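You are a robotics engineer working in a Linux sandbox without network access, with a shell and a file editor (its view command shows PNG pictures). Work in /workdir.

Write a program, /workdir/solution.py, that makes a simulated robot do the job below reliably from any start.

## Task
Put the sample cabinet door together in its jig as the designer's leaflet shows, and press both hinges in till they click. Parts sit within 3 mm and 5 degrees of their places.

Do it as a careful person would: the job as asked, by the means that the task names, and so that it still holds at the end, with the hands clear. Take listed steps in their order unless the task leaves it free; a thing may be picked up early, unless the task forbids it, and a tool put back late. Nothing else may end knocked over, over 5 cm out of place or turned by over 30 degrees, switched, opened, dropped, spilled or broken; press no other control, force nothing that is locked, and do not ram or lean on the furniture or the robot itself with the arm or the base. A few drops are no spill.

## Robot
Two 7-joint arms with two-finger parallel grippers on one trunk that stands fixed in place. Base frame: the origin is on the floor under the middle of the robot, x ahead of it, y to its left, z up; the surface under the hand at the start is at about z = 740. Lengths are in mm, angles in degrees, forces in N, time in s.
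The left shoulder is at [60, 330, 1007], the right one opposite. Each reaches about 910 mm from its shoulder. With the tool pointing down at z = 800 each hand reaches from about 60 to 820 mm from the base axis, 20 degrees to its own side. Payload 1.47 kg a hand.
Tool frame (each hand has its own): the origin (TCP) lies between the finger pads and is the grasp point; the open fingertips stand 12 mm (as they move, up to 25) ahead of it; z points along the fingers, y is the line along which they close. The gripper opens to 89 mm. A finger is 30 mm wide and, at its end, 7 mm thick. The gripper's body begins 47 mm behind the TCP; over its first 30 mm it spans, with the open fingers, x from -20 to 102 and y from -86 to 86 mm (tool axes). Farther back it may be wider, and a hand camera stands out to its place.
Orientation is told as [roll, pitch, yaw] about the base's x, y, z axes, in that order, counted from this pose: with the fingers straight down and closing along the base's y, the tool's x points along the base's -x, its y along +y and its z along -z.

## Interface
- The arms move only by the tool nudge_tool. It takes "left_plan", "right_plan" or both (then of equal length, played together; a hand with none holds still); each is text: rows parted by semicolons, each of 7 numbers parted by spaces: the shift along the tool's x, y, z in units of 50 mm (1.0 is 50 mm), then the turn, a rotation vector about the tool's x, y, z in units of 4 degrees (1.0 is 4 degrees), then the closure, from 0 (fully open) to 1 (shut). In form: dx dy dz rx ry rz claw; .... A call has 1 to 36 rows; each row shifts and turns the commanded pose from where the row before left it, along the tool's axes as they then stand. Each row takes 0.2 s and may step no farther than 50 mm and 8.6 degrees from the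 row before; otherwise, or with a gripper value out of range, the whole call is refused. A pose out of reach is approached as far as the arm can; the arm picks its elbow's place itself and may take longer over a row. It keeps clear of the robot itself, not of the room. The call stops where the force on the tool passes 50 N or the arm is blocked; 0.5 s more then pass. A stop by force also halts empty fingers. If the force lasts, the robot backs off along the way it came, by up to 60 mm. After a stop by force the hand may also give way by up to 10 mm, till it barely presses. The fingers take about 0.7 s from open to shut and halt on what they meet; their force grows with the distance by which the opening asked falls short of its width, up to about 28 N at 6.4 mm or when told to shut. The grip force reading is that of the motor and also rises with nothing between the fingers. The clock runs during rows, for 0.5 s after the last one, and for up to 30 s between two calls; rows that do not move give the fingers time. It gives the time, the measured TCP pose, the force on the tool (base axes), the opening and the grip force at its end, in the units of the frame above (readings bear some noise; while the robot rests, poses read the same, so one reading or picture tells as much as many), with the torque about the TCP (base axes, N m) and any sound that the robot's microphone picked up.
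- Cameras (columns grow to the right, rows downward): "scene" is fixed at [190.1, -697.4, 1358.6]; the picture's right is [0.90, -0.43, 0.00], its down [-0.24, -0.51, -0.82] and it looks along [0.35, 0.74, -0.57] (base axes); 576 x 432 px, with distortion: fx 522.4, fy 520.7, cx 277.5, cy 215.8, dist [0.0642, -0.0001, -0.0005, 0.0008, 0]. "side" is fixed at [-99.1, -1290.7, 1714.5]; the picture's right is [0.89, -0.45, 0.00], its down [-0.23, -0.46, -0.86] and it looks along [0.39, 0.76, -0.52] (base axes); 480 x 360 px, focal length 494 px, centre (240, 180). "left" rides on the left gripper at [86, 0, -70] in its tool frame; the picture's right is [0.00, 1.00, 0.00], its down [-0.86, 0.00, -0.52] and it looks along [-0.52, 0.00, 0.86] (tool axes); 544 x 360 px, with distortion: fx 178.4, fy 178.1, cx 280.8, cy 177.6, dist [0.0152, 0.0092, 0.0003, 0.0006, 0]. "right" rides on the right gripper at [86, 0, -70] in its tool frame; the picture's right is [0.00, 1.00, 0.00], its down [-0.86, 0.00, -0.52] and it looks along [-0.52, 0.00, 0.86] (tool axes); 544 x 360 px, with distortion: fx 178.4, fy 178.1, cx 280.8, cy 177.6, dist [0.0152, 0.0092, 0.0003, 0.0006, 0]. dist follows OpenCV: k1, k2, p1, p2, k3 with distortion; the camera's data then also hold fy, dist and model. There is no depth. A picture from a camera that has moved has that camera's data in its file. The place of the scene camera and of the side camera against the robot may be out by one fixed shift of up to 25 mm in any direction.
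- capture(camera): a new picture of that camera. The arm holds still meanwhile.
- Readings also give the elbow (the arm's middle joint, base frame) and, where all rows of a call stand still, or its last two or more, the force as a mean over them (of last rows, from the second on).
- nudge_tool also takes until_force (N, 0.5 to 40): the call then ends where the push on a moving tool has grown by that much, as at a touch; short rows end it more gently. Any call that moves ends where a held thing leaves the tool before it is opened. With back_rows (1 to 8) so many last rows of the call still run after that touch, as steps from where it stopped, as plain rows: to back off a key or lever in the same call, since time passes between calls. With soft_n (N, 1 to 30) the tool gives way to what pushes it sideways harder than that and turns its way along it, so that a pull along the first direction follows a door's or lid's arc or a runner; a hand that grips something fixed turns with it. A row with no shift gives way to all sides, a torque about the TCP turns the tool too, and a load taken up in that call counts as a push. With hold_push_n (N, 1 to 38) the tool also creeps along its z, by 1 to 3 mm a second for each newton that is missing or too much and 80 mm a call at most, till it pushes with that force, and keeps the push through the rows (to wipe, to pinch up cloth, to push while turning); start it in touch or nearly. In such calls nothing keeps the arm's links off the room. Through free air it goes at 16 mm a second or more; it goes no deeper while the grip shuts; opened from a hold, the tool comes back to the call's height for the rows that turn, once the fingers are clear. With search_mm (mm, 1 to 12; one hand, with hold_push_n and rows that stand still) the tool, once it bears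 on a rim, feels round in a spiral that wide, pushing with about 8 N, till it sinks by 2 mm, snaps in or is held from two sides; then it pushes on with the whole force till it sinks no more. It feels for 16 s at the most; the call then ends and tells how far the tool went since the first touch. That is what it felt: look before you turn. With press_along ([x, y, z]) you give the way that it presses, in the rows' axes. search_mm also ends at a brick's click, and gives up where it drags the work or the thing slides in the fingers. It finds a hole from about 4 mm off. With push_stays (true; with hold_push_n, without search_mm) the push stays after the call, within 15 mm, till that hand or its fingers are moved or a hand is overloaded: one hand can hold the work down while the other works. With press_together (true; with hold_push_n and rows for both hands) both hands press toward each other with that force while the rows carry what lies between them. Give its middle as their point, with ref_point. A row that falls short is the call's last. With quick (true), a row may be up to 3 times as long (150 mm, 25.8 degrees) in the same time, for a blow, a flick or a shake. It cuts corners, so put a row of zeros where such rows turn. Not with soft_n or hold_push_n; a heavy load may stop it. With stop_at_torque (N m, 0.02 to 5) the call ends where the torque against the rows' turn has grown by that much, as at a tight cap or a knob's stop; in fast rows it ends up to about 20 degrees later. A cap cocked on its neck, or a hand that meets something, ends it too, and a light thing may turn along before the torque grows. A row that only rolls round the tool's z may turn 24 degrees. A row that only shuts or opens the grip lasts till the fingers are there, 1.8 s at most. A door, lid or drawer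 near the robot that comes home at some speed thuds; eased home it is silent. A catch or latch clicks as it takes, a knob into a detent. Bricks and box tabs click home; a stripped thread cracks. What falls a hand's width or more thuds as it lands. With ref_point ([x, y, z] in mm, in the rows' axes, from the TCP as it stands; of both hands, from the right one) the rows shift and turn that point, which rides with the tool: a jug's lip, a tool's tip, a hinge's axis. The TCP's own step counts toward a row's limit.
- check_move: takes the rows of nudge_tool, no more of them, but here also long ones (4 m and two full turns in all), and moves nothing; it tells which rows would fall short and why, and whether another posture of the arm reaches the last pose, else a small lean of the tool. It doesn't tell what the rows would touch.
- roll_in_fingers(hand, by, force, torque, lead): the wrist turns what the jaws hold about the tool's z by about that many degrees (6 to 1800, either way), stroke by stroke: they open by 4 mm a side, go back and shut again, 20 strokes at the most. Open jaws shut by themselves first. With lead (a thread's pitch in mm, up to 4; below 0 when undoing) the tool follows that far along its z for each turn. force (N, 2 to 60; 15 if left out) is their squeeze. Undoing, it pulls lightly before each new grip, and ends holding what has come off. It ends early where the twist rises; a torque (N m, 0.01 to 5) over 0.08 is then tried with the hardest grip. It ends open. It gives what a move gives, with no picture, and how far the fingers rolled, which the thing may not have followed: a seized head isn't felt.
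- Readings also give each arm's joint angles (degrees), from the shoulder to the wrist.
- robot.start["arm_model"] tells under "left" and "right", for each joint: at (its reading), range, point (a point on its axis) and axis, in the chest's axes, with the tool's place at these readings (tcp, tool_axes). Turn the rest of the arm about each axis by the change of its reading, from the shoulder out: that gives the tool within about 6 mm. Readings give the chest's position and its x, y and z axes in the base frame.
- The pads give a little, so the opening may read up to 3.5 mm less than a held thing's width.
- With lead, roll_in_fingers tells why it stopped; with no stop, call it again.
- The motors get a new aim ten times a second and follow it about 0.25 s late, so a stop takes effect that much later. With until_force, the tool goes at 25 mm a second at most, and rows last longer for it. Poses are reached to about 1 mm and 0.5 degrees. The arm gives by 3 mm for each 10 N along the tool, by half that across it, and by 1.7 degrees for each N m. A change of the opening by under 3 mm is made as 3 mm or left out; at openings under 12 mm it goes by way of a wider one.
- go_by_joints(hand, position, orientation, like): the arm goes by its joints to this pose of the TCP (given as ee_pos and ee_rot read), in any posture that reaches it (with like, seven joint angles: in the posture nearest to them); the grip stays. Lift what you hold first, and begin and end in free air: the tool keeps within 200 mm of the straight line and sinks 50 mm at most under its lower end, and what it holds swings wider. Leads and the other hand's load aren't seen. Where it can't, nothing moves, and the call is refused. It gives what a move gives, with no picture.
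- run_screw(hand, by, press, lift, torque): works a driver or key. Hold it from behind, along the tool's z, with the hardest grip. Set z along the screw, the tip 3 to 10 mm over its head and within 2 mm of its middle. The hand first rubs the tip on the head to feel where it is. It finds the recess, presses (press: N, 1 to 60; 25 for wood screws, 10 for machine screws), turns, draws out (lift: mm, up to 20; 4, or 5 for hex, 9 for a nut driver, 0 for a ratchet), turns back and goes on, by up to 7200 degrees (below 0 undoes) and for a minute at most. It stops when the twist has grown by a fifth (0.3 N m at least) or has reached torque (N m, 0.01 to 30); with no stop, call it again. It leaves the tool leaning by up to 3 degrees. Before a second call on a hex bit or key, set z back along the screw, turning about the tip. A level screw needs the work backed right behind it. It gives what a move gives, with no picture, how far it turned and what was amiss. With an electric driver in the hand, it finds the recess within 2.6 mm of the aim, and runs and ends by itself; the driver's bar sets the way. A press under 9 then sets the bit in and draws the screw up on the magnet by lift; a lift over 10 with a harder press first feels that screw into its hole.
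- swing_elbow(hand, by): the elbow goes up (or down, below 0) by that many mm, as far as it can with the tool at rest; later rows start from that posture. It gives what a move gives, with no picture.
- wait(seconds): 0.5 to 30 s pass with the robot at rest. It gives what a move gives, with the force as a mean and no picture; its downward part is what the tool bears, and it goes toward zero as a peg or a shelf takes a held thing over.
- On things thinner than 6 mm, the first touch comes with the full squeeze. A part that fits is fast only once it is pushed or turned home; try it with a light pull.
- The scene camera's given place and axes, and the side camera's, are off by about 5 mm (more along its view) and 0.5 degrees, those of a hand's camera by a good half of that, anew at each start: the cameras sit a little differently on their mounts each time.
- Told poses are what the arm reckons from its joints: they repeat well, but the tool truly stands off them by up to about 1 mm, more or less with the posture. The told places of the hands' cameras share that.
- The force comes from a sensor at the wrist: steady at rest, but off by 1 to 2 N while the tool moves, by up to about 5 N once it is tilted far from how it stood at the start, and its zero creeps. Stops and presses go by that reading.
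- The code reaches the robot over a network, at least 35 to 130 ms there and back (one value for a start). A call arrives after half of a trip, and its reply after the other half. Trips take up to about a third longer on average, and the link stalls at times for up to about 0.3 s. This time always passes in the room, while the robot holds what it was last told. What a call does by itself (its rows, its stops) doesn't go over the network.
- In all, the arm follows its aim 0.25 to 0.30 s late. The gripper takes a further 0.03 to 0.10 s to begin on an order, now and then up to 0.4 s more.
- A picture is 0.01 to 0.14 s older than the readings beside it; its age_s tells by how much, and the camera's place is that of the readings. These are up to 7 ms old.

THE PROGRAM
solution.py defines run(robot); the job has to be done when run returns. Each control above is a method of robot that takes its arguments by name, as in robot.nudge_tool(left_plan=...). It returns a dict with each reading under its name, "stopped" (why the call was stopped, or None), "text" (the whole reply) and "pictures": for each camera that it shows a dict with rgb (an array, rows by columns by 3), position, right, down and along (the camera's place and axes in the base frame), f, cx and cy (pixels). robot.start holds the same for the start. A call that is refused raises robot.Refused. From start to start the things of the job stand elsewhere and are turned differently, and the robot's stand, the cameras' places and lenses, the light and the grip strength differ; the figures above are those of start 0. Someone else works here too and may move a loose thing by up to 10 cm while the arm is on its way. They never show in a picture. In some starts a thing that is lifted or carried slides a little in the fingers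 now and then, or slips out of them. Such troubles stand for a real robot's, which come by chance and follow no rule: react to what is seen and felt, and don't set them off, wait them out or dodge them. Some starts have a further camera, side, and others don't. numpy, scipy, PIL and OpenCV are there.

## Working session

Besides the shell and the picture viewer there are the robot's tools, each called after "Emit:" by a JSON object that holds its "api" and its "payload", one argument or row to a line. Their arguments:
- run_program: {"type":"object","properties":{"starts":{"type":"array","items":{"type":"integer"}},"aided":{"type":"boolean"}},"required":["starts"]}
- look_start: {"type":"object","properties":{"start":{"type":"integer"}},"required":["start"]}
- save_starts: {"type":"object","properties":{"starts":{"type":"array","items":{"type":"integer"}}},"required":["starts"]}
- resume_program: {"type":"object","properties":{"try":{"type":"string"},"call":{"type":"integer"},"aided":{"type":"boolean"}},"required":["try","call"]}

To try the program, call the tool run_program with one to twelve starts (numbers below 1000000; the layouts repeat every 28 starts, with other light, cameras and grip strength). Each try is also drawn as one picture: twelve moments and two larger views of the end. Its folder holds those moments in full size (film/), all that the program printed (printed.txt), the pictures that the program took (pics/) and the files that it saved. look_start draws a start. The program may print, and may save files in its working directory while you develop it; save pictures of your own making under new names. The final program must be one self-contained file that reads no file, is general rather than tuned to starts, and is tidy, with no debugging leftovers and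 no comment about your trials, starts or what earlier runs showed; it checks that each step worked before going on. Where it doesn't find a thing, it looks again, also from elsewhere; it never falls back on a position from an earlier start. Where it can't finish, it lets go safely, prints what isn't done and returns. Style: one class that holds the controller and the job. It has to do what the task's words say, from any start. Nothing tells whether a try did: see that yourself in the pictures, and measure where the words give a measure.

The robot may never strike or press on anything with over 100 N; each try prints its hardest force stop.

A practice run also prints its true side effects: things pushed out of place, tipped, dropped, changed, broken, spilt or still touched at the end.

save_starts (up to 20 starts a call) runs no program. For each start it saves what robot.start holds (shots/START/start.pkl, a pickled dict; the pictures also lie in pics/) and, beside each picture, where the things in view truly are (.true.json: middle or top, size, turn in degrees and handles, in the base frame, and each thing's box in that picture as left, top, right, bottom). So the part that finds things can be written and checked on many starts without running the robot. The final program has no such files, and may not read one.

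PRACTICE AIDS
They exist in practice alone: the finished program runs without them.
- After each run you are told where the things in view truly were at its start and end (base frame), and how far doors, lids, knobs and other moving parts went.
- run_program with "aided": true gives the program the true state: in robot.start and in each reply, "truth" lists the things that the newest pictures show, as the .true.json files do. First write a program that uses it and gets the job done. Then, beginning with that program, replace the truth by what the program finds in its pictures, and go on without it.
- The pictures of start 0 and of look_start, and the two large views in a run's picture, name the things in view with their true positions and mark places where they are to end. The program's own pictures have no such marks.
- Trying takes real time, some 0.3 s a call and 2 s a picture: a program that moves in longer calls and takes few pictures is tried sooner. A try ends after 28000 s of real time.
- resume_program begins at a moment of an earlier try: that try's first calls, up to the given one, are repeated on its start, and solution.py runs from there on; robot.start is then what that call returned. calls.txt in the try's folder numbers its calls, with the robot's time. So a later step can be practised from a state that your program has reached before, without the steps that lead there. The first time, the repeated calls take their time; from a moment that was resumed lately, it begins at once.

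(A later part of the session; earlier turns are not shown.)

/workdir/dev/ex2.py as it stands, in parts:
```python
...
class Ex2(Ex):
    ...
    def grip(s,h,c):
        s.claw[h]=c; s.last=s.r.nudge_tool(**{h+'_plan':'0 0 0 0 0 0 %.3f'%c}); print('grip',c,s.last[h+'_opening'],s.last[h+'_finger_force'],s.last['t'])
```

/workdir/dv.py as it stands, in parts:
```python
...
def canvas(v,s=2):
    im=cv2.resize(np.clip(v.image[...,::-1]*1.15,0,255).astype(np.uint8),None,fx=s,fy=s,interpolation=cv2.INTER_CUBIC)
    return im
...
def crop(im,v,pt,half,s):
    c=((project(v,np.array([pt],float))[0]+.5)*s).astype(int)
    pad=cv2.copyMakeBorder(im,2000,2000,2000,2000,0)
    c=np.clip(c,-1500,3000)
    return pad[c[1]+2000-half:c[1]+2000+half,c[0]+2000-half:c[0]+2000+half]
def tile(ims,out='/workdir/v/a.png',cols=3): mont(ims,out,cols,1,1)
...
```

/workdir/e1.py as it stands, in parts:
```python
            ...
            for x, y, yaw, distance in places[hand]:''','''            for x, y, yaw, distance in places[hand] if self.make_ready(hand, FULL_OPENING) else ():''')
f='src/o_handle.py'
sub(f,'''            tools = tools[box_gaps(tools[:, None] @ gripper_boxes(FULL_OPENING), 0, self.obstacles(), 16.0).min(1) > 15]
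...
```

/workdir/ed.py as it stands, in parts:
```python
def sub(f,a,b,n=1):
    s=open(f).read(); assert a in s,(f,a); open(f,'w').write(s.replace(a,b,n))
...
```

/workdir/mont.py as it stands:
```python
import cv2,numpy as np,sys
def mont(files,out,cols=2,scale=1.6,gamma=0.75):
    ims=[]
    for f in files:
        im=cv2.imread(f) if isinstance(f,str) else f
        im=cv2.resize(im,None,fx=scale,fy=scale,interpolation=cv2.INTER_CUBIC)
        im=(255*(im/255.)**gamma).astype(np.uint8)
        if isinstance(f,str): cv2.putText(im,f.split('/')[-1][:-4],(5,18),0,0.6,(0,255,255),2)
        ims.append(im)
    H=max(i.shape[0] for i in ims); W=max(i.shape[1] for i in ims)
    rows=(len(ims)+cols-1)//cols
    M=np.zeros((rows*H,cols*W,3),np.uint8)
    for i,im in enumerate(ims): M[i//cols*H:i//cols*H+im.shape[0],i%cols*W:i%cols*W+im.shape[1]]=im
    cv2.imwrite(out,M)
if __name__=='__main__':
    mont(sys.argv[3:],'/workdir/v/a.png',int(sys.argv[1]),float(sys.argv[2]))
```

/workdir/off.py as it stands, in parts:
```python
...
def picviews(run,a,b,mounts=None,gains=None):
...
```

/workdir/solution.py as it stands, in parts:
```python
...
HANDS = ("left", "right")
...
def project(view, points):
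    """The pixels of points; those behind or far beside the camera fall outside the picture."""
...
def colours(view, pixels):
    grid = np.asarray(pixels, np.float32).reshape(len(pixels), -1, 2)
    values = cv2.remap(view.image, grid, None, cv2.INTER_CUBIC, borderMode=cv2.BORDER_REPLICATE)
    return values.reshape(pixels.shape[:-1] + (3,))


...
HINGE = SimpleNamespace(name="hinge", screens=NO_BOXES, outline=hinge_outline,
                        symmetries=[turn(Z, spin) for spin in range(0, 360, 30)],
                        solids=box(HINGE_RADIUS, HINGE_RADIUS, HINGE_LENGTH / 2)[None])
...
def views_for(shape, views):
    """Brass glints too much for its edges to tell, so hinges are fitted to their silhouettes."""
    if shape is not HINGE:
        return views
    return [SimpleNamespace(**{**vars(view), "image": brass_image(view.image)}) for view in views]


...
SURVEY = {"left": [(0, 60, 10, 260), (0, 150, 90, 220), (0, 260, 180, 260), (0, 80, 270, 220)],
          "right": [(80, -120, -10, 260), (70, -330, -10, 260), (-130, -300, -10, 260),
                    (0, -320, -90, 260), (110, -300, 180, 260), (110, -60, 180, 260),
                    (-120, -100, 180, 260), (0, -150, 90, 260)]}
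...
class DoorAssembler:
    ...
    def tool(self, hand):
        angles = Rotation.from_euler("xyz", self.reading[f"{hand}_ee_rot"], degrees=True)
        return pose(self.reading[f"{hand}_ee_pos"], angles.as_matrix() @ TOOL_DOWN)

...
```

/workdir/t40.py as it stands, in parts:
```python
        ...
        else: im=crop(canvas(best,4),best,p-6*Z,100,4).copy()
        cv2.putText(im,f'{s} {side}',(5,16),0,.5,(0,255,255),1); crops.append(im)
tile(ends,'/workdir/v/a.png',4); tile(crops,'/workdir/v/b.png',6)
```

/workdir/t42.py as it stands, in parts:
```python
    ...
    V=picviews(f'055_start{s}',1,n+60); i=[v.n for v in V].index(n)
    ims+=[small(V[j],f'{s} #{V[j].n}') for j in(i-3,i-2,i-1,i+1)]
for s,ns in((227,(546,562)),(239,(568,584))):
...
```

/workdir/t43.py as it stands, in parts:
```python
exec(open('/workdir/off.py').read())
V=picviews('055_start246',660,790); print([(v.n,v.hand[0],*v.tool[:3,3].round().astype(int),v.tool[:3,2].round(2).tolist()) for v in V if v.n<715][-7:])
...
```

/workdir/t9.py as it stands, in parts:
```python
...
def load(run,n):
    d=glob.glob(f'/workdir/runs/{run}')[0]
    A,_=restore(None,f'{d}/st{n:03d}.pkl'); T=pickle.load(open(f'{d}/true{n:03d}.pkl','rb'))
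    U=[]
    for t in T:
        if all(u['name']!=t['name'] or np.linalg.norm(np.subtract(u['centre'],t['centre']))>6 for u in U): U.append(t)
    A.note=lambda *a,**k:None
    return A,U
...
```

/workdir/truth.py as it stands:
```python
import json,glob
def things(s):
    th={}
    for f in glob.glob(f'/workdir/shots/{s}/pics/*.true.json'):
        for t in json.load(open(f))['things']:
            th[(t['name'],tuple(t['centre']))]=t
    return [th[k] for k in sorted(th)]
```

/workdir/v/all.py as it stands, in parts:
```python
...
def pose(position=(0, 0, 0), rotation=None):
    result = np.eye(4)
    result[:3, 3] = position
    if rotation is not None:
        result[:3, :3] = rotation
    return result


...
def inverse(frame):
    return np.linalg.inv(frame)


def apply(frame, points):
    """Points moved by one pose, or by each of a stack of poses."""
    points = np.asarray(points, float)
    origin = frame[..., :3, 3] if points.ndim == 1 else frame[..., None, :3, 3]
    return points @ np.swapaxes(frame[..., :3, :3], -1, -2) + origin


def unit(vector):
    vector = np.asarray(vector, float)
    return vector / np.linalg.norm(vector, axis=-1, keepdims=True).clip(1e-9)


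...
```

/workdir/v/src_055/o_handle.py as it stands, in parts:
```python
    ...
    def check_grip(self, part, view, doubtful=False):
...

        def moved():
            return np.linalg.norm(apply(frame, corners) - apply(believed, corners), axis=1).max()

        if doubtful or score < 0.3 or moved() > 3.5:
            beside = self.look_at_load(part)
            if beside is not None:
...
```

View /workdir/v/a.png

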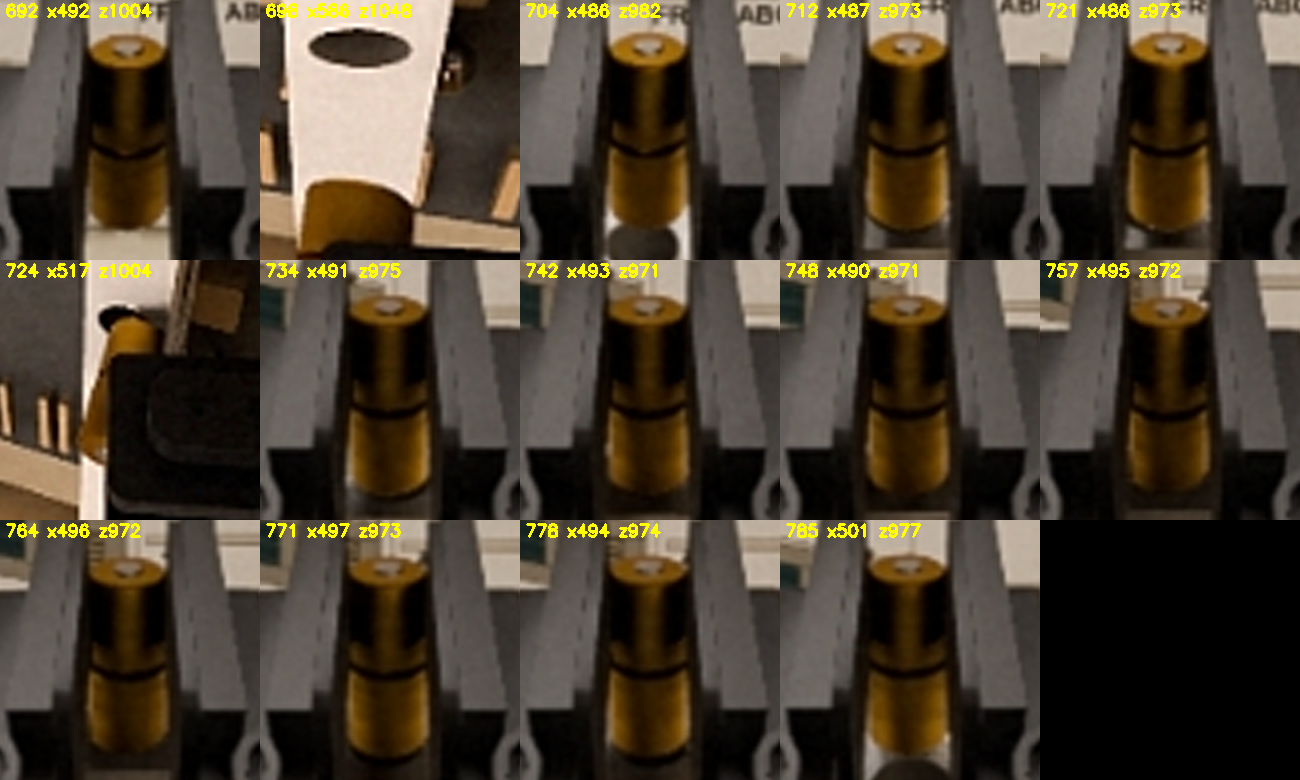

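```bash
cd /workdir && cat > t44.py <<'E'
exec(open('/workdir/dv.py').read())
import re
rows=[]; cases=[]
for run in sorted(glob.glob('/workdir/runs/0[2-5]*')):
    tr=run+'/trace.txt'
    if not _os.path.exists(tr): continue
    n=0; last=None; first=True
    for l in open(tr):
        if l[0]=='#': n=int(l[1:].split()[0])
        if '> plan' in l: first=True
        m=re.match(r'\s*> grip(\d) (\S+) \[(.*?)\] T\[(.*?)\] tilt (\S+)/',l)
        if not m: continue
        f=f'{run}/n{n:03d}_grip{m[1]}.pkl'
        if not _os.path.exists(f): continue
        d,(name,F),S=pickle.load(open(f,'rb'))
        if name!='hinge': continue
        tw=np.array(m[3].split(),float); T=np.array(m[4].split(),float); true=F[:3,3]+T
        B=F@inverse(pose(tw[:3],Rotation.from_rotvec(tw[3:]/57).as_matrix()))
        if m[1]=='1':
            eye=d['camera'][:3,3]; s=unit(B[:3,3]-eye); ends=[(0,0,-16),(0,0,16)]; e=apply(F,ends)-apply(B,ends); ac=np.linalg.norm(e-np.outer(e@s,s),axis=1).max()
            last=(f,B,true,m[5],float(m[2]),ac,np.linalg.norm(e,axis=1).max())
            if first: rows.append((np.linalg.norm(true-B[:3,3]),np.linalg.norm(T),ac,last[6],float(m[2])))
            first=False
        elif last:
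            cases.append((last,f)); print(run[14:],n,'believed err %.1f tilt %s/%.0f | own score %.2f across %.1f all %.1f | side err %.1f tilt %s/%.0f score %s'%(np.linalg.norm(true-B[:3,3]),last[3],np.degrees(np.arccos(min(1,abs(B[2,2])))),last[4],last[5],last[6],np.linalg.norm(T),m[5],np.degrees(np.arccos(min(1,abs(F[2,2])))),m[2]))
r=np.array(rows); print(len(r),'believed err, own fit err, across, all, score'); [print(q,np.percentile(r,q,axis=0)) for q in(10,50,90,97,100)]
print(r[r[:,0]>2.5]); pickle.dump(cases,open('v/hcases.pkl','wb'))
E
python3 t44.py | tail -52
```

```text
048_start81 513 believed err 2.5 tilt 90/90 | own score 0.76 across 0.3 all 8.0 | side err 2.4 tilt 90/90 score 0.61
048_start81 539 believed err 1.0 tilt 1/0 | own score 0.65 across 2.0 all 3.5 | side err 3.3 tilt 1/1 score 0.76
048_start81 546 believed err 3.3 tilt 2/0 | own score 0.68 across 1.5 all 4.2 | side err 1.9 tilt 2/0 score 0.86
050_start119 622 believed err 2.6 tilt 90/90 | own score 0.60 across 0.9 all 8.6 | side err 1.3 tilt 90/90 score 0.49
050_start119 635 believed err 2.1 tilt 90/90 | own score 0.70 across 0.9 all 2.9 | side err 1.5 tilt 90/90 score 0.65
050_start119 663 believed err 3.4 tilt 0/0 | own score 0.82 across 9.7 all 13.7 | side err 3.1 tilt 0/6 score 0.51
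050_start119 674 believed err 3.0 tilt 6/0 | own score 0.25 across 1.2 all 1.2 | side err 4.1 tilt 6/4 score 0.61
051_start130 525 believed err 1.3 tilt 0/0 | own score 0.70 across 1.9 all 3.6 | side err 1.7 tilt 0/1 score 0.86
051_start130 678 believed err 1.6 tilt 0/0 | own score 0.70 across 1.9 all 3.8 | side err 0.5 tilt 0/3 score 0.87
051_start130 696 believed err 0.9 tilt 3/0 | own score 0.70 across 1.2 all 4.4 | side err 1.3 tilt 3/4 score 0.83
051_start130 714 believed err 1.0 tilt 3/0 | own score 0.66 across 1.6 all 3.9 | side err 1.8 tilt 3/2 score 1.01
051_start131 905 believed err 2.3 tilt 90/90 | own score 0.57 across 1.7 all 10.3 | side err 3.2 tilt 90/90 score 0.50
051_start133 628 believed err 1.6 tilt 90/90 | own score 0.59 across 0.1 all 6.4 | side err 3.1 tilt 90/90 score 0.65
051_start133 718 believed err 2.1 tilt 90/90 | own score 0.52 across 1.4 all 10.1 | side err 0.9 tilt 90/90 score 0.59
051_start134 701 believed err 2.7 tilt 0/0 | own score 0.64 across 3.5 all 5.5 | side err 3.3 tilt 0/0 score 0.81
051_start134 783 believed err 2.0 tilt 0/0 | own score 0.70 across 1.4 all 3.9 | side err 1.6 tilt 0/0 score 1.02
051_start139 549 believed err 3.2 tilt 72/90 | own score 0.97 across 4.1 all 5.2 | side err 0.9 tilt 72/71 score 0.68
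051_start139 576 believed err 2.7 tilt 0/0 | own score 0.60 across 2.8 all 4.2 | side err 2.6 tilt 0/1 score 0.80
051_start139 636 believed err 2.6 tilt 91/90 | own score 0.62 across 1.5 all 4.7 | side err 1.6 tilt 90/90 score 0.70
051_start139 646 believed err 2.3 tilt 90/90 | own score 0.55 across 1.4 all 4.5 | side err 1.6 tilt 90/90 score 0.54
051_start139 768 believed err 2.3 tilt 1/0 | own score 0.70 across 2.9 all 4.5 | side err 3.1 tilt 1/0 score 0.91
053_start208 670 believed err 1.8 tilt 0/0 | own score 0.70 across 2.1 all 4.6 | side err 2.8 tilt 0/4 score 0.80
054_start208 922 believed err 1.1 tilt 0/0 | own score 0.70 across 0.2 all 3.8 | side err 3.1 tilt 0/6 score 0.95
148 believed err, own fit err, across, all, score
10 [0.83 0.87 0.41 1.48 0.52]
50 [1.59 2.25 1.41 2.99 0.7 ]
90 [2.95 6.68 3.11 8.02 0.75]
97 [3.29 9.15 4.85 9.23 0.89]
100 [ 4.82 11.61  9.66 13.66  1.05]
[[ 3.32  1.18  2.43  2.54  0.7 ]
 [ 2.99  0.55  2.47  3.86  0.65]
 [ 2.77  2.01  1.73  2.69  0.6 ]
 [ 4.82  3.62  0.61  2.57  0.6 ]
 [ 3.24  2.21  1.98  2.47  0.7 ]
 [ 3.11  5.32  2.58  4.13  0.7 ]
 [ 3.08  0.37  5.9   8.31  0.86]
 [ 3.14  5.09  3.18  5.52  0.67]
 [ 3.29  5.52  5.03  5.68  0.97]
 [ 2.7   3.89  2.07  3.83  0.75]
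 [ 2.62  2.6   2.5   2.63  0.5 ]
 [ 2.68  5.78  1.23  8.11  0.57]
 [ 2.93  2.9   1.41  2.61  0.74]
 [ 2.54  2.04  2.    2.1   0.7 ]
 [ 3.17  1.27  2.67  2.67  0.75]
 [ 3.28  5.42  5.05  5.39  0.91]
 [ 3.14  1.27  3.84  3.84  0.7 ]
 [ 2.77 11.07  9.66 13.66  0.82]
 [ 2.77  3.48  1.45  3.1   0.75]
 [ 3.6   6.64  3.63  7.73  0.63]
 [ 3.11  1.64  2.02  3.    0.7 ]
 [ 3.34  2.55  3.68  5.39  0.7 ]
 [ 3.19  4.93  4.09  5.2   0.97]]
```

```bash
cd /workdir && python3 - <<'E'
from ed import *
sub('src/o_handle.py','''        def moved():
            return np.linalg.norm(apply(frame, corners) - apply(believed, corners), axis=1).max()

        if doubtful or score < 0.3 or moved() > 3.5:
''','''        def moved(blind=0 * Z):
            shifts = apply(frame, corners) - apply(believed, corners)
            return np.linalg.norm(shifts - np.outer(shifts @ blind, blind), axis=1).max()

        sight = unit(believed[:3, 3] - view.camera[:3, 3])
        if doubtful or score < 0.3 or moved(sight * (shape is HINGE)) > 3.5:
''')
E
python3 final.py && cp solution.py v/final_056.py && rm -rf v/src_056 && cp -r src v/src_056 && python3 -c "import solution" && diff v/final_055.py solution.py
```

```text
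LEFT 523 def make_shape(solids, edges, spacing, **details):
LEFT 527 "outline": lambda eye: samples, **details})
2565 lines; over 120: [] over 110: 5
2024,2025c2024,2026
<         def moved():
<             return np.linalg.norm(apply(frame, corners) - apply(believed, corners), axis=1).max()
---
>         def moved(blind=0 * Z):
>             shifts = apply(frame, corners) - apply(believed, corners)
>             return np.linalg.norm(shifts - np.outer(shifts @ blind, blind), axis=1).max()
2027c2028,2029
<         if doubtful or score < 0.3 or moved() > 3.5:
---
>         sight = unit(believed[:3, 3] - view.camera[:3, 3])
>         if doubtful or score < 0.3 or moved(sight * (shape is HINGE)) > 3.5:
```

Emit:
{"api": "run_program", "payload": {
  "starts": [282,284,285,286,288,289,291,293,294,297,298,302]
}}

```text
start 282: the program ran to its end; ended at 941 s after 592 calls; force stops 0; side effects: none; picture: runs/056_start282/film.png
truly, at the start (base frame, mm): end rail middle [646.0, -187.0, 791.0], turned -129.0 degrees; middle rail middle [510.0, -300.0, 780.0], turned -95.0 degrees; end rail middle [753.0, -121.0, 760.0], turned 154.0 degrees; beadboard slat middle [485.0, 280.0, 769.0], turned -90.0 degrees; beadboard slat middle [593.0, 280.0, 769.0], turned -90.0 degrees; beadboard slat middle [755.0, 280.0, 769.0], turned -90.0 degrees; beadboard slat middle [539.0, 280.0, 769.0], turned -90.0 degrees; beadboard slat middle [647.0, 280.0, 769.0], turned -90.0 degrees; beadboard slat middle [701.0, 280.0, 769.0], turned -90.0 degrees; hinge stile middle [495.0, -30.0, 771.0], turned -89.0 degrees; barrel hinge middle [481.0, -306.0, 756.0], turned 175.0 degrees; barrel hinge middle [747.0, -343.0, 756.0], turned 129.0 degrees; knob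 stile middle [600.0, -30.0, 771.0], turned -90.0 degrees; door kit board middle [625.0, -30.0, 756.0], turned -90.0 degrees
truly, at the end (base frame, mm): end rail middle [615.0, -208.0, 847.0], turned 90.0 degrees; middle rail middle [615.0, -30.0, 847.0], turned -90.0 degrees; end rail middle [616.0, 147.0, 847.0], turned -91.0 degrees; beadboard slat middle [615.0, 59.0, 846.0], turned -90.0 degrees; beadboard slat middle [615.0, 59.0, 806.0], turned -90.0 degrees; beadboard slat middle [616.0, 58.0, 886.0], turned -90.0 degrees; beadboard slat middle [615.0, -118.0, 846.0], turned -90.0 degrees; beadboard slat middle [615.0, -120.0, 886.0], turned -90.0 degrees; beadboard slat middle [615.0, -118.0, 806.0], turned -90.0 degrees; hinge stile middle [616.0, -31.0, 923.0], turned -90.0 degrees; barrel hinge middle [616.0, -161.0, 947.0], turned -169.0 degrees; barrel hinge middle [616.0, 99.0, 947.0], turned 179.0 degrees
truly, parts that move: drink can ring pull turns from 0 (shut) to 100 (open) degrees: -0 at the start, -0 to -0 on the way, -0 at the end
The door is assembled.

start 284: the program ran to its end; ended at 1151 s after 705 calls; force stops 0; side effects: none; picture: runs/056_start284/film.png
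truly, at the start (base frame, mm): end rail middle [652.0, -324.0, 760.0], turned 75.0 degrees; middle rail middle [679.0, -41.0, 760.0], turned 118.0 degrees; end rail middle [686.0, -243.0, 760.0], turned -144.0 degrees; beadboard slat middle [385.0, 330.0, 769.0], turned -90.0 degrees; beadboard slat middle [493.0, 330.0, 769.0], turned -90.0 degrees; beadboard slat middle [655.0, 330.0, 769.0], turned -90.0 degrees; beadboard slat middle [439.0, 330.0, 769.0], turned -90.0 degrees; beadboard slat middle [547.0, 330.0, 769.0], turned -90.0 degrees; beadboard slat middle [601.0, 330.0, 769.0], turned -90.0 degrees; hinge stile middle [395.0, 20.0, 771.0], turned -89.0 degrees; barrel hinge middle [408.0, -381.0, 747.0], turned 178.0 degrees; barrel hinge middle [599.0, -41.0, 756.0], turned -73.0 degrees; knob stile middle [500.0, 20.0, 771.0], turned -90.0 degrees; door kit board middle [525.0, 20.0, 756.0], turned -90.0 degrees
truly, at the end (base frame, mm): end rail middle [516.0, -158.0, 847.0], turned 90.0 degrees; middle rail middle [516.0, 20.0, 847.0], turned -90.0 degrees; end rail middle [516.0, 197.0, 847.0], turned -90.0 degrees; beadboard slat middle [516.0, 109.0, 886.0], turned -90.0 degrees; beadboard slat middle [516.0, 108.0, 806.0], turned -90.0 degrees; beadboard slat middle [516.0, 109.0, 846.0], turned -90.0 degrees; beadboard slat middle [515.0, -70.0, 886.0], turned -90.0 degrees; beadboard slat middle [516.0, -70.0, 846.0], turned -90.0 degrees; beadboard slat middle [515.0, -69.0, 806.0], turned -90.0 degrees; hinge stile middle [516.0, 19.0, 923.0], turned -90.0 degrees; barrel hinge middle [515.0, -111.0, 947.0], turned 107.0 degrees; barrel hinge middle [516.0, 149.0, 947.0], turned 178.0 degrees
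The door is assembled.

start 285: the program ran to its end; ended at 868 s after 580 calls; force stops 0; side effects: none; picture: runs/056_start285/film.png
truly, at the start (base frame, mm): end rail middle [379.0, -183.0, 757.0], turned 160.0 degrees; middle rail middle [743.0, -49.0, 760.0], turned 172.0 degrees; end rail middle [710.0, -293.0, 760.0], turned 12.0 degrees; beadboard slat middle [435.0, 330.0, 769.0], turned -90.0 degrees; beadboard slat middle [543.0, 330.0, 769.0], turned -90.0 degrees; beadboard slat middle [705.0, 330.0, 769.0], turned -90.0 degrees; beadboard slat middle [489.0, 330.0, 769.0], turned -90.0 degrees; beadboard slat middle [597.0, 330.0, 769.0], turned -90.0 degrees; beadboard slat middle [651.0, 330.0, 769.0], turned -90.0 degrees; hinge stile middle [445.0, 20.0, 771.0], turned -89.0 degrees; barrel hinge middle [675.0, -362.0, 756.0], turned 173.0 degrees; barrel hinge middle [554.0, -368.0, 756.0], turned 21.0 degrees; knob stile middle [550.0, 20.0, 771.0], turned -90.0 degrees; door kit board middle [575.0, 20.0, 756.0], turned -90.0 degrees
truly, at the end (base frame, mm): end rail middle [565.0, 197.0, 847.0], turned -90.0 degrees; middle rail middle [565.0, 20.0, 847.0], turned -90.0 degrees; end rail middle [565.0, -158.0, 847.0], turned 90.0 degrees; beadboard slat middle [565.0, 108.0, 886.0], turned -90.0 degrees; beadboard slat middle [565.0, 107.0, 846.0], turned -90.0 degrees; beadboard slat middle [565.0, 108.0, 806.0], turned -90.0 degrees; beadboard slat middle [565.0, -70.0, 886.0], turned -90.0 degrees; beadboard slat middle [565.0, -69.0, 846.0], turned -90.0 degrees; beadboard slat middle [565.0, -70.0, 806.0], turned -90.0 degrees; hinge stile middle [565.0, 20.0, 923.0], turned -90.0 degrees; barrel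 hinge middle [565.0, 150.0, 947.0], turned 168.0 degrees; barrel hinge middle [565.0, -110.0, 947.0], turned 168.0 degrees
truly, parts that move: drink can ring pull turns from 0 (shut) to 100 (open) degrees: -0 at the start, -0 to -0 on the way, -0 at the end
The door is assembled.

start 286: the program ran to its end; ended at 1351 s after 792 calls; force stops 0; side effects: none; picture: runs/056_start286/film.png
truly, at the start (base frame, mm): end rail middle [512.0, -364.0, 771.0], turned -103.0 degrees; middle rail middle [685.0, -103.0, 760.0], turned -96.0 degrees; end rail middle [712.0, -222.0, 760.0], turned 26.0 degrees; beadboard slat middle [435.0, 330.0, 769.0], turned -90.0 degrees; beadboard slat middle [543.0, 330.0, 769.0], turned -90.0 degrees; beadboard slat middle [705.0, 330.0, 769.0], turned -90.0 degrees; beadboard slat middle [489.0, 330.0, 769.0], turned -90.0 degrees; beadboard slat middle [597.0, 330.0, 769.0], turned -90.0 degrees; beadboard slat middle [651.0, 330.0, 769.0], turned -90.0 degrees; hinge stile middle [445.0, 20.0, 771.0], turned -89.0 degrees; barrel hinge middle [721.0, -315.0, 756.0], turned -112.0 degrees; barrel hinge middle [643.0, -381.0, 747.0], turned -94.0 degrees; knob stile middle [550.0, 20.0, 771.0], turned -90.0 degrees; door kit board middle [575.0, 20.0, 756.0], turned -90.0 degrees
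truly, at the end (base frame, mm): end rail middle [566.0, 198.0, 847.0], turned -90.0 degrees; middle rail middle [566.0, 20.0, 847.0], turned 90.0 degrees; end rail middle [565.0, -158.0, 847.0], turned 90.0 degrees; beadboard slat middle [566.0, 109.0, 886.0], turned -90.0 degrees; beadboard slat middle [566.0, 109.0, 846.0], turned -90.0 degrees; beadboard slat middle [565.0, 109.0, 806.0], turned -90.0 degrees; beadboard slat middle [566.0, -69.0, 886.0], turned -90.0 degrees; beadboard slat middle [566.0, -69.0, 846.0], turned -90.0 degrees; beadboard slat middle [565.0, -68.0, 806.0], turned -90.0 degrees; hinge stile middle [566.0, 20.0, 923.0], turned -90.0 degrees; barrel hinge middle [566.0, -110.0, 947.0], turned 146.0 degrees; barrel hinge middle [566.0, 150.0, 947.0], turned 146.0 degrees
The door is assembled.

start 288: the program ran to its end; ended at 1048 s after 684 calls; force stops 0; side effects: none; picture: runs/056_start288/film.png
truly, at the start (base frame, mm): end rail middle [618.0, -164.0, 773.0], turned -90.0 degrees; middle rail middle [466.0, -313.0, 760.0], turned 35.0 degrees; end rail middle [542.0, -210.0, 780.0], turned -106.0 degrees; beadboard slat middle [485.0, 380.0, 769.0], turned -90.0 degrees; beadboard slat middle [593.0, 380.0, 769.0], turned -90.0 degrees; beadboard slat middle [755.0, 380.0, 769.0], turned -90.0 degrees; beadboard slat middle [539.0, 380.0, 769.0], turned -90.0 degrees; beadboard slat middle [647.0, 380.0, 769.0], turned -90.0 degrees; beadboard slat middle [701.0, 380.0, 769.0], turned -90.0 degrees; hinge stile middle [495.0, 70.0, 771.0], turned -89.0 degrees; barrel hinge middle [725.0, -59.0, 756.0], turned -65.0 degrees; barrel hinge middle [775.0, -245.0, 756.0], turned -168.0 degrees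; knob stile middle [600.0, 70.0, 771.0], turned -90.0 degrees; door kit board middle [625.0, 70.0, 756.0], turned -90.0 degrees
truly, at the end (base frame, mm): end rail middle [615.0, 247.0, 847.0], turned -89.0 degrees; middle rail middle [616.0, 70.0, 847.0], turned 90.0 degrees; end rail middle [616.0, -108.0, 847.0], turned 90.0 degrees; beadboard slat middle [616.0, 158.0, 846.0], turned -90.0 degrees; beadboard slat middle [615.0, 159.0, 806.0], turned -90.0 degrees; beadboard slat middle [616.0, 159.0, 886.0], turned -90.0 degrees; beadboard slat middle [616.0, -18.0, 806.0], turned -90.0 degrees; beadboard slat middle [616.0, -19.0, 846.0], turned -90.0 degrees; beadboard slat middle [616.0, -19.0, 886.0], turned -90.0 degrees; hinge stile middle [616.0, 70.0, 923.0], turned -90.0 degrees; barrel hinge middle [616.0, -60.0, 947.0], turned 167.0 degrees; barrel hinge middle [616.0, 200.0, 947.0], turned 169.0 degrees
truly, parts that move: drink can ring pull turns from 0 (shut) to 100 (open) degrees: -0 at the start, -0 to -0 on the way, -0 at the end
The door is assembled.

start 289: the program ran to its end; ended at 868 s after 546 calls; force stops 0; side effects: none; picture: runs/056_start289/film.png
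truly, at the start (base frame, mm): end rail middle [690.0, -260.0, 760.0], turned 70.0 degrees; middle rail middle [649.0, -160.0, 760.0], turned 15.0 degrees; end rail middle [700.0, -103.0, 760.0], turned -3.0 degrees; beadboard slat middle [385.0, 280.0, 769.0], turned -90.0 degrees; beadboard slat middle [493.0, 280.0, 769.0], turned -90.0 degrees; beadboard slat middle [655.0, 280.0, 769.0], turned -90.0 degrees; beadboard slat middle [439.0, 280.0, 769.0], turned -90.0 degrees; beadboard slat middle [547.0, 280.0, 769.0], turned -90.0 degrees; beadboard slat middle [601.0, 280.0, 769.0], turned -90.0 degrees; hinge stile middle [395.0, -30.0, 771.0], turned -89.0 degrees; barrel hinge middle [582.0, -311.0, 756.0], turned -20.0 degrees; barrel hinge middle [351.0, -332.0, 756.0], turned 36.0 degrees; knob stile middle [500.0, -30.0, 771.0], turned -90.0 degrees; door kit board middle [525.0, -30.0, 756.0], turned -90.0 degrees
truly, at the end (base frame, mm): end rail middle [515.0, -207.0, 847.0], turned 90.0 degrees; middle rail middle [516.0, -29.0, 847.0], turned -90.0 degrees; end rail middle [516.0, 148.0, 847.0], turned -90.0 degrees; beadboard slat middle [516.0, 59.0, 886.0], turned -90.0 degrees; beadboard slat middle [516.0, 58.0, 846.0], turned -90.0 degrees; beadboard slat middle [516.0, 58.0, 806.0], turned -90.0 degrees; beadboard slat middle [516.0, -119.0, 886.0], turned -90.0 degrees; beadboard slat middle [516.0, -118.0, 846.0], turned -90.0 degrees; beadboard slat middle [515.0, -117.0, 806.0], turned -90.0 degrees; hinge stile middle [515.0, -30.0, 923.0], turned -90.0 degrees; barrel hinge middle [515.0, -160.0, 947.0], turned 168.0 degrees; barrel hinge middle [515.0, 100.0, 947.0], turned -169.0 degrees
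truly, parts that move: drink can ring pull turns from 0 (shut) to 100 (open) degrees: -0 at the start, -0 to -0 on the way, -0 at the end
The door is assembled.

start 291: the program ran to its end; ended at 1180 s after 788 calls; force stops 0; side effects: none; picture: runs/056_start291/film.png
truly, at the start (base frame, mm): end rail middle [731.0, -125.0, 760.0], turned 154.0 degrees; middle rail middle [785.0, -200.0, 760.0], turned -10.0 degrees; end rail middle [690.0, -422.0, 760.0], turned 121.0 degrees; beadboard slat middle [485.0, 280.0, 769.0], turned -90.0 degrees; beadboard slat middle [593.0, 280.0, 769.0], turned -90.0 degrees; beadboard slat middle [755.0, 280.0, 769.0], turned -90.0 degrees; beadboard slat middle [539.0, 280.0, 769.0], turned -90.0 degrees; beadboard slat middle [647.0, 280.0, 769.0], turned -90.0 degrees; beadboard slat middle [701.0, 280.0, 769.0], turned -90.0 degrees; hinge stile middle [504.0, -9.0, 771.0], turned 79.0 degrees; barrel hinge middle [720.0, -355.0, 756.0], turned -45.0 degrees; barrel hinge middle [658.0, -322.0, 756.0], turned 134.0 degrees; knob stile middle [600.0, -30.0, 771.0], turned -90.0 degrees; door kit board middle [625.0, -30.0, 756.0], turned -90.0 degrees
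truly, at the end (base frame, mm): end rail middle [615.0, 147.0, 847.0], turned -91.0 degrees; middle rail middle [615.0, -30.0, 847.0], turned 90.0 degrees; end rail middle [615.0, -208.0, 847.0], turned 90.0 degrees; beadboard slat middle [615.0, 59.0, 846.0], turned -90.0 degrees; beadboard slat middle [615.0, 58.0, 806.0], turned -90.0 degrees; beadboard slat middle [615.0, 58.0, 886.0], turned -90.0 degrees; beadboard slat middle [616.0, -119.0, 886.0], turned 90.0 degrees; beadboard slat middle [615.0, -118.0, 846.0], turned -90.0 degrees; beadboard slat middle [615.0, -118.0, 806.0], turned -90.0 degrees; hinge stile middle [615.0, -30.0, 923.0], turned 90.0 degrees; barrel hinge middle [615.0, -160.0, 947.0], turned 168.0 degrees; barrel hinge middle [615.0, 100.0, 947.0], turned -179.0 degrees
truly, parts that move: drink can ring pull turns from 0 (shut) to 100 (open) degrees: -0 at the start, -0 to -0 on the way, -0 at the end
The door is assembled.

start 293: the program ran to its end; ended at 1113 s after 714 calls; force stops 0; side effects: none; picture: runs/056_start293/film.png
truly, at the start (base frame, mm): end rail middle [675.0, 25.0, 768.0], turned 32.0 degrees; middle rail middle [435.0, -348.0, 759.0], turned 152.0 degrees; end rail middle [770.0, -95.0, 760.0], turned 132.0 degrees; beadboard slat middle [485.0, 330.0, 769.0], turned -90.0 degrees; beadboard slat middle [593.0, 330.0, 769.0], turned -90.0 degrees; beadboard slat middle [755.0, 330.0, 769.0], turned -90.0 degrees; beadboard slat middle [539.0, 330.0, 769.0], turned -90.0 degrees; beadboard slat middle [647.0, 330.0, 769.0], turned -90.0 degrees; beadboard slat middle [701.0, 330.0, 769.0], turned -90.0 degrees; hinge stile middle [495.0, 20.0, 771.0], turned -89.0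 degrees; barrel hinge middle [811.0, -248.0, 753.0], turned -21.0 degrees; barrel hinge middle [693.0, -106.0, 756.0], turned -151.0 degrees; knob stile middle [600.0, 20.0, 771.0], turned -90.0 degrees; door kit board middle [625.0, 20.0, 756.0], turned -90.0 degrees
truly, at the end (base frame, mm): end rail middle [616.0, -158.0, 847.0], turned 90.0 degrees; middle rail middle [615.0, 20.0, 847.0], turned 90.0 degrees; end rail middle [616.0, 198.0, 847.0], turned -90.0 degrees; beadboard slat middle [615.0, 109.0, 846.0], turned -90.0 degrees; beadboard slat middle [615.0, 108.0, 806.0], turned -90.0 degrees; beadboard slat middle [615.0, 108.0, 886.0], turned -90.0 degrees; beadboard slat middle [615.0, -68.0, 886.0], turned -90.0 degrees; beadboard slat middle [615.0, -70.0, 846.0], turned -90.0 degrees; beadboard slat middle [615.0, -68.0, 806.0], turned -90.0 degrees; hinge stile middle [616.0, 20.0, 923.0], turned -90.0 degrees; barrel hinge middle [616.0, -110.0, 947.0], turned -79.0 degrees; barrel hinge middle [616.0, 150.0, 947.0], turned -170.0 degrees
truly, parts that move: drink can ring pull turns from 0 (shut) to 100 (open) degrees: -0 at the start, -0 to -0 on the way, -0 at the end
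The door is assembled.

start 294: the program ran to its end; ended at 1154 s after 711 calls; force stops 0; side effects: none; picture: runs/056_start294/film.png
truly, at the start (base frame, mm): end rail middle [448.0, -182.0, 760.0], turned -170.0 degrees; middle rail middle [803.0, -170.0, 760.0], turned -155.0 degrees; end rail middle [665.0, -273.0, 760.0], turned 175.0 degrees; beadboard slat middle [485.0, 280.0, 769.0], turned -90.0 degrees; beadboard slat middle [593.0, 280.0, 769.0], turned -90.0 degrees; beadboard slat middle [755.0, 280.0, 769.0], turned -90.0 degrees; beadboard slat middle [539.0, 280.0, 769.0], turned -90.0 degrees; beadboard slat middle [647.0, 280.0, 769.0], turned -90.0 degrees; beadboard slat middle [701.0, 280.0, 769.0], turned -90.0 degrees; hinge stile middle [495.0, -30.0, 771.0], turned -89.0 degrees; barrel hinge middle [725.0, -391.0, 756.0], turned 47.0 degrees; barrel hinge middle [578.0, -410.0, 756.0], turned 34.0 degrees; knob stile middle [600.0, -30.0, 771.0], turned -90.0 degrees; door kit board middle [625.0, -30.0, 756.0], turned -90.0 degrees
truly, at the end (base frame, mm): end rail middle [615.0, -207.0, 847.0], turned 90.0 degrees; middle rail middle [616.0, -30.0, 847.0], turned 90.0 degrees; end rail middle [615.0, 147.0, 847.0], turned -90.0 degrees; beadboard slat middle [616.0, 58.0, 806.0], turned -90.0 degrees; beadboard slat middle [616.0, 59.0, 886.0], turned -90.0 degrees; beadboard slat middle [616.0, 59.0, 846.0], turned -90.0 degrees; beadboard slat middle [616.0, -118.0, 886.0], turned -90.0 degrees; beadboard slat middle [615.0, -118.0, 846.0], turned -90.0 degrees; beadboard slat middle [615.0, -118.0, 806.0], turned -90.0 degrees; hinge stile middle [616.0, -30.0, 923.0], turned -90.0 degrees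; barrel hinge middle [615.0, 100.0, 947.0], turned 176.0 degrees; barrel hinge middle [616.0, -160.0, 947.0], turned -170.0 degrees
truly, parts that move: drink can ring pull turns from 0 (shut) to 100 (open) degrees: -0 at the start, -0 to -0 on the way, -0 at the end
The door is assembled.

start 297: the program ran to its end; ended at 1085 s after 675 calls; force stops 0; side effects: none; picture: runs/056_start297/film.png
truly, at the start (base frame, mm): end rail middle [512.0, -323.0, 760.0], turned 101.0 degrees; middle rail middle [757.0, -102.0, 768.0], turned 140.0 degrees; end rail middle [786.0, -326.0, 760.0], turned 102.0 degrees; beadboard slat middle [535.0, 330.0, 769.0], turned -90.0 degrees; beadboard slat middle [643.0, 330.0, 769.0], turned -90.0 degrees; beadboard slat middle [805.0, 330.0, 769.0], turned -90.0 degrees; beadboard slat middle [589.0, 330.0, 769.0], turned -90.0 degrees; beadboard slat middle [697.0, 330.0, 769.0], turned -90.0 degrees; beadboard slat middle [751.0, 330.0, 769.0], turned -90.0 degrees; hinge stile middle [545.0, 20.0, 771.0], turned -89.0 degrees; barrel hinge middle [757.0, -140.0, 756.0], turned -14.0 degrees; barrel hinge middle [587.0, -285.0, 756.0], turned 179.0 degrees; knob stile middle [650.0, 20.0, 771.0], turned -90.0 degrees
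truly, at the end (base frame, mm): end rail middle [665.0, -158.0, 847.0], turned 90.0 degrees; middle rail middle [665.0, 19.0, 847.0], turned 90.0 degrees; end rail middle [664.0, 197.0, 847.0], turned -90.0 degrees; beadboard slat middle [664.0, 107.0, 806.0], turned -90.0 degrees; beadboard slat middle [664.0, 107.0, 846.0], turned -90.0 degrees; beadboard slat middle [665.0, 108.0, 886.0], turned -90.0 degrees; beadboard slat middle [665.0, -70.0, 886.0], turned 90.0 degrees; beadboard slat middle [665.0, -69.0, 846.0], turned -90.0 degrees; beadboard slat middle [665.0, -70.0, 806.0], turned 90.0 degrees; hinge stile middle [665.0, 20.0, 923.0], turned -90.0 degrees; barrel hinge middle [665.0, -110.0, 947.0], turned 146.0 degrees; barrel hinge middle [665.0, 150.0, 947.0], turned -157.0 degrees
truly, parts that move: drink can ring pull turns from 0 (shut) to 100 (open) degrees: -0 at the start, -0 to -0 on the way, -0 at the end
The door is assembled.

start 298: the program ran to its end; ended at 1853 s after 1054 calls; force stops 0; side effects: none; picture: runs/056_start298/film.png
truly, at the start (base frame, mm): end rail middle [435.0, -175.0, 795.0], turned -96.0 degrees; middle rail middle [571.0, -221.0, 760.0], turned 163.0 degrees; end rail middle [666.0, -413.0, 756.0], turned -148.0 degrees; beadboard slat middle [385.0, 330.0, 769.0], turned -90.0 degrees; beadboard slat middle [493.0, 330.0, 769.0], turned -90.0 degrees; beadboard slat middle [655.0, 330.0, 769.0], turned -90.0 degrees; beadboard slat middle [439.0, 330.0, 769.0], turned -90.0 degrees; beadboard slat middle [547.0, 330.0, 769.0], turned -90.0 degrees; beadboard slat middle [601.0, 330.0, 769.0], turned -90.0 degrees; hinge stile middle [395.0, 20.0, 771.0], turned -89.0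 degrees; barrel hinge middle [475.0, -263.0, 756.0], turned -164.0 degrees; barrel hinge middle [610.0, -397.0, 747.0], turned 140.0 degrees; knob stile middle [500.0, 20.0, 771.0], turned -90.0 degrees; door kit board middle [525.0, 20.0, 756.0], turned -90.0 degrees
truly, at the end (base frame, mm): end rail middle [516.0, 198.0, 847.0], turned -90.0 degrees; middle rail middle [516.0, 20.0, 847.0], turned 90.0 degrees; end rail middle [515.0, -157.0, 847.0], turned 90.0 degrees; beadboard slat middle [516.0, 109.0, 886.0], turned 90.0 degrees; beadboard slat middle [516.0, 108.0, 846.0], turned -90.0 degrees; beadboard slat middle [516.0, 110.0, 806.0], turned -90.0 degrees; beadboard slat middle [515.0, -69.0, 886.0], turned -90.0 degrees; beadboard slat middle [515.0, -69.0, 846.0], turned -90.0 degrees; beadboard slat middle [515.0, -69.0, 806.0], turned -90.0 degrees; hinge stile middle [516.0, 20.0, 923.0], turned -90.0 degrees; barrel hinge middle [516.0, 150.0, 947.0], turned -169.0 degrees; barrel hinge middle [515.0, -110.0, 947.0], turned 146.0 degrees
The door is assembled.

start 302: the program ran to its end; ended at 1022 s after 651 calls; force stops 0; side effects: none; picture: runs/056_start302/film.png
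truly, at the start (base frame, mm): end rail middle [615.0, -404.0, 760.0], turned 7.0 degrees; middle rail middle [591.0, -171.0, 771.0], turned 18.0 degrees; end rail middle [687.0, -182.0, 760.0], turned 168.0 degrees; beadboard slat middle [385.0, 280.0, 769.0], turned -90.0 degrees; beadboard slat middle [493.0, 280.0, 769.0], turned -90.0 degrees; beadboard slat middle [655.0, 280.0, 769.0], turned -90.0 degrees; beadboard slat middle [439.0, 280.0, 769.0], turned -90.0 degrees; beadboard slat middle [547.0, 280.0, 769.0], turned -90.0 degrees; beadboard slat middle [601.0, 280.0, 769.0], turned -90.0 degrees; hinge stile middle [395.0, -30.0, 771.0], turned -89.0 degrees; barrel hinge middle [636.0, -108.0, 756.0], turned -114.0 degrees; barrel hinge middle [286.0, -284.0, 747.0], turned -174.0 degrees; knob stile middle [500.0, -30.0, 771.0], turned -90.0 degrees; door kit board middle [525.0, -30.0, 756.0], turned -90.0 degrees
truly, at the end (base frame, mm): end rail middle [515.0, 148.0, 847.0], turned -90.0 degrees; middle rail middle [515.0, -30.0, 847.0], turned -90.0 degrees; end rail middle [515.0, -207.0, 847.0], turned 90.0 degrees; beadboard slat middle [515.0, 59.0, 886.0], turned -90.0 degrees; beadboard slat middle [515.0, 59.0, 846.0], turned -90.0 degrees; beadboard slat middle [515.0, 59.0, 806.0], turned -90.0 degrees; beadboard slat middle [515.0, -118.0, 886.0], turned -90.0 degrees; beadboard slat middle [515.0, -119.0, 846.0], turned -90.0 degrees; beadboard slat middle [516.0, -119.0, 806.0], turned -90.0 degrees; hinge stile middle [515.0, -30.0, 923.0], turned -90.0 degrees; barrel hinge middle [515.0, 100.0, 947.0], turned -179.0 degrees; barrel hinge middle [515.0, -160.0, 947.0], turned -133.0 degrees
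truly, parts that move: drink can ring pull turns from 0 (shut) to 100 (open) degrees: -0 at the start, -0 to -0 on the way, -0 at the end
The door is assembled.
```

```bash
cd /workdir && cmp solution.py v/final_056.py && cmp solution.py runs/056_start302/solution.py && echo same && cat > t45.py <<'E'
exec(open('/workdir/off.py').read())
place={282:(616,-31),284:(516,19),285:(565,20),286:(566,20),288:(616,70),289:(515,-30),291:(615,-30),293:(616,20),294:(616,-30),297:(665,20),298:(516,20),302:(515,-30)}
def small(v,t):
    im=cv2.resize(canvas(v,1),(272,180),interpolation=cv2.INTER_AREA); cv2.putText(im,t,(5,16),0,.5,(0,255,255),2); return im
rows=[]; crops=[]
for s,(x,y) in place.items():
    V=picviews(f'056_start{s}',1,9999)
    spots=[np.array([x+a,y+b,769.]) for h in HANDS for a,b,_,_ in SURVEY[h]]; hands=[h for h in HANDS for _ in SURVEY[h]]
    hit=[min(np.linalg.norm(np.cross(p-v.camera[:3,3],v.camera[:3,:3]@unit((0,-.3,1))))+99*(h!=v.hand) for p,h in zip(spots,hands))<6 for v in V]
    starts=[]; i=12
    while i<len(V):
        if hit[i] and sum(hit[i:i+8])>=6: starts.append(i); i+=12
        else: i+=1
    print(s,[V[i].n for i in starts])
    for i in starts: rows.append([small(V[j],f'{s} #{V[j].n}') for j in(i-2,i-1)]+[small(min(V[i:i+12],key=lambda v:np.linalg.norm(v.camera[:3,3]-V[i-1].camera[:3,3])),'after')])
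    for side in(130,-130):
        p=np.array([x,y+side,966.]); best=None
        for v in V[-70:]:
            e=v.camera[:3,3]-p; q=project(v,p[None])[0]
            if np.linalg.norm(e)>260 or e[2]<30 or not(15<q[0]<530 and 15<q[1]<345): continue
            if colours(views_for(HINGE,[v])[0],project(v,p+np.array([(4,0,-3),(-4,0,-3),(0,4,-3),(0,-4,-3),(0,0,-8)])))[:,0].mean()>50 and (best is None or np.linalg.norm(v.tool[:3,3]-p)<90): best=v
        im=np.zeros((150,150,3),np.uint8) if best is None else crop(canvas(best,3),best,p-3*Z,75,3).copy()
        cv2.putText(im,f'{s} {side}',(5,16),0,.5,(0,255,255),1); crops.append(im)
tile(sum(rows,[]),'v/a.png',6); tile(crops,'v/b.png',8)
E
python3 t45.py
```

```text
same
282 [211]
284 [275, 656]
285 []
286 [477, 591]
288 [172, 352]
289 []
291 [190, 403, 632]
293 [449, 552]
294 [140, 349]
297 [601]
298 [459, 630, 697, 818, 882]
302 [561, 616]
```

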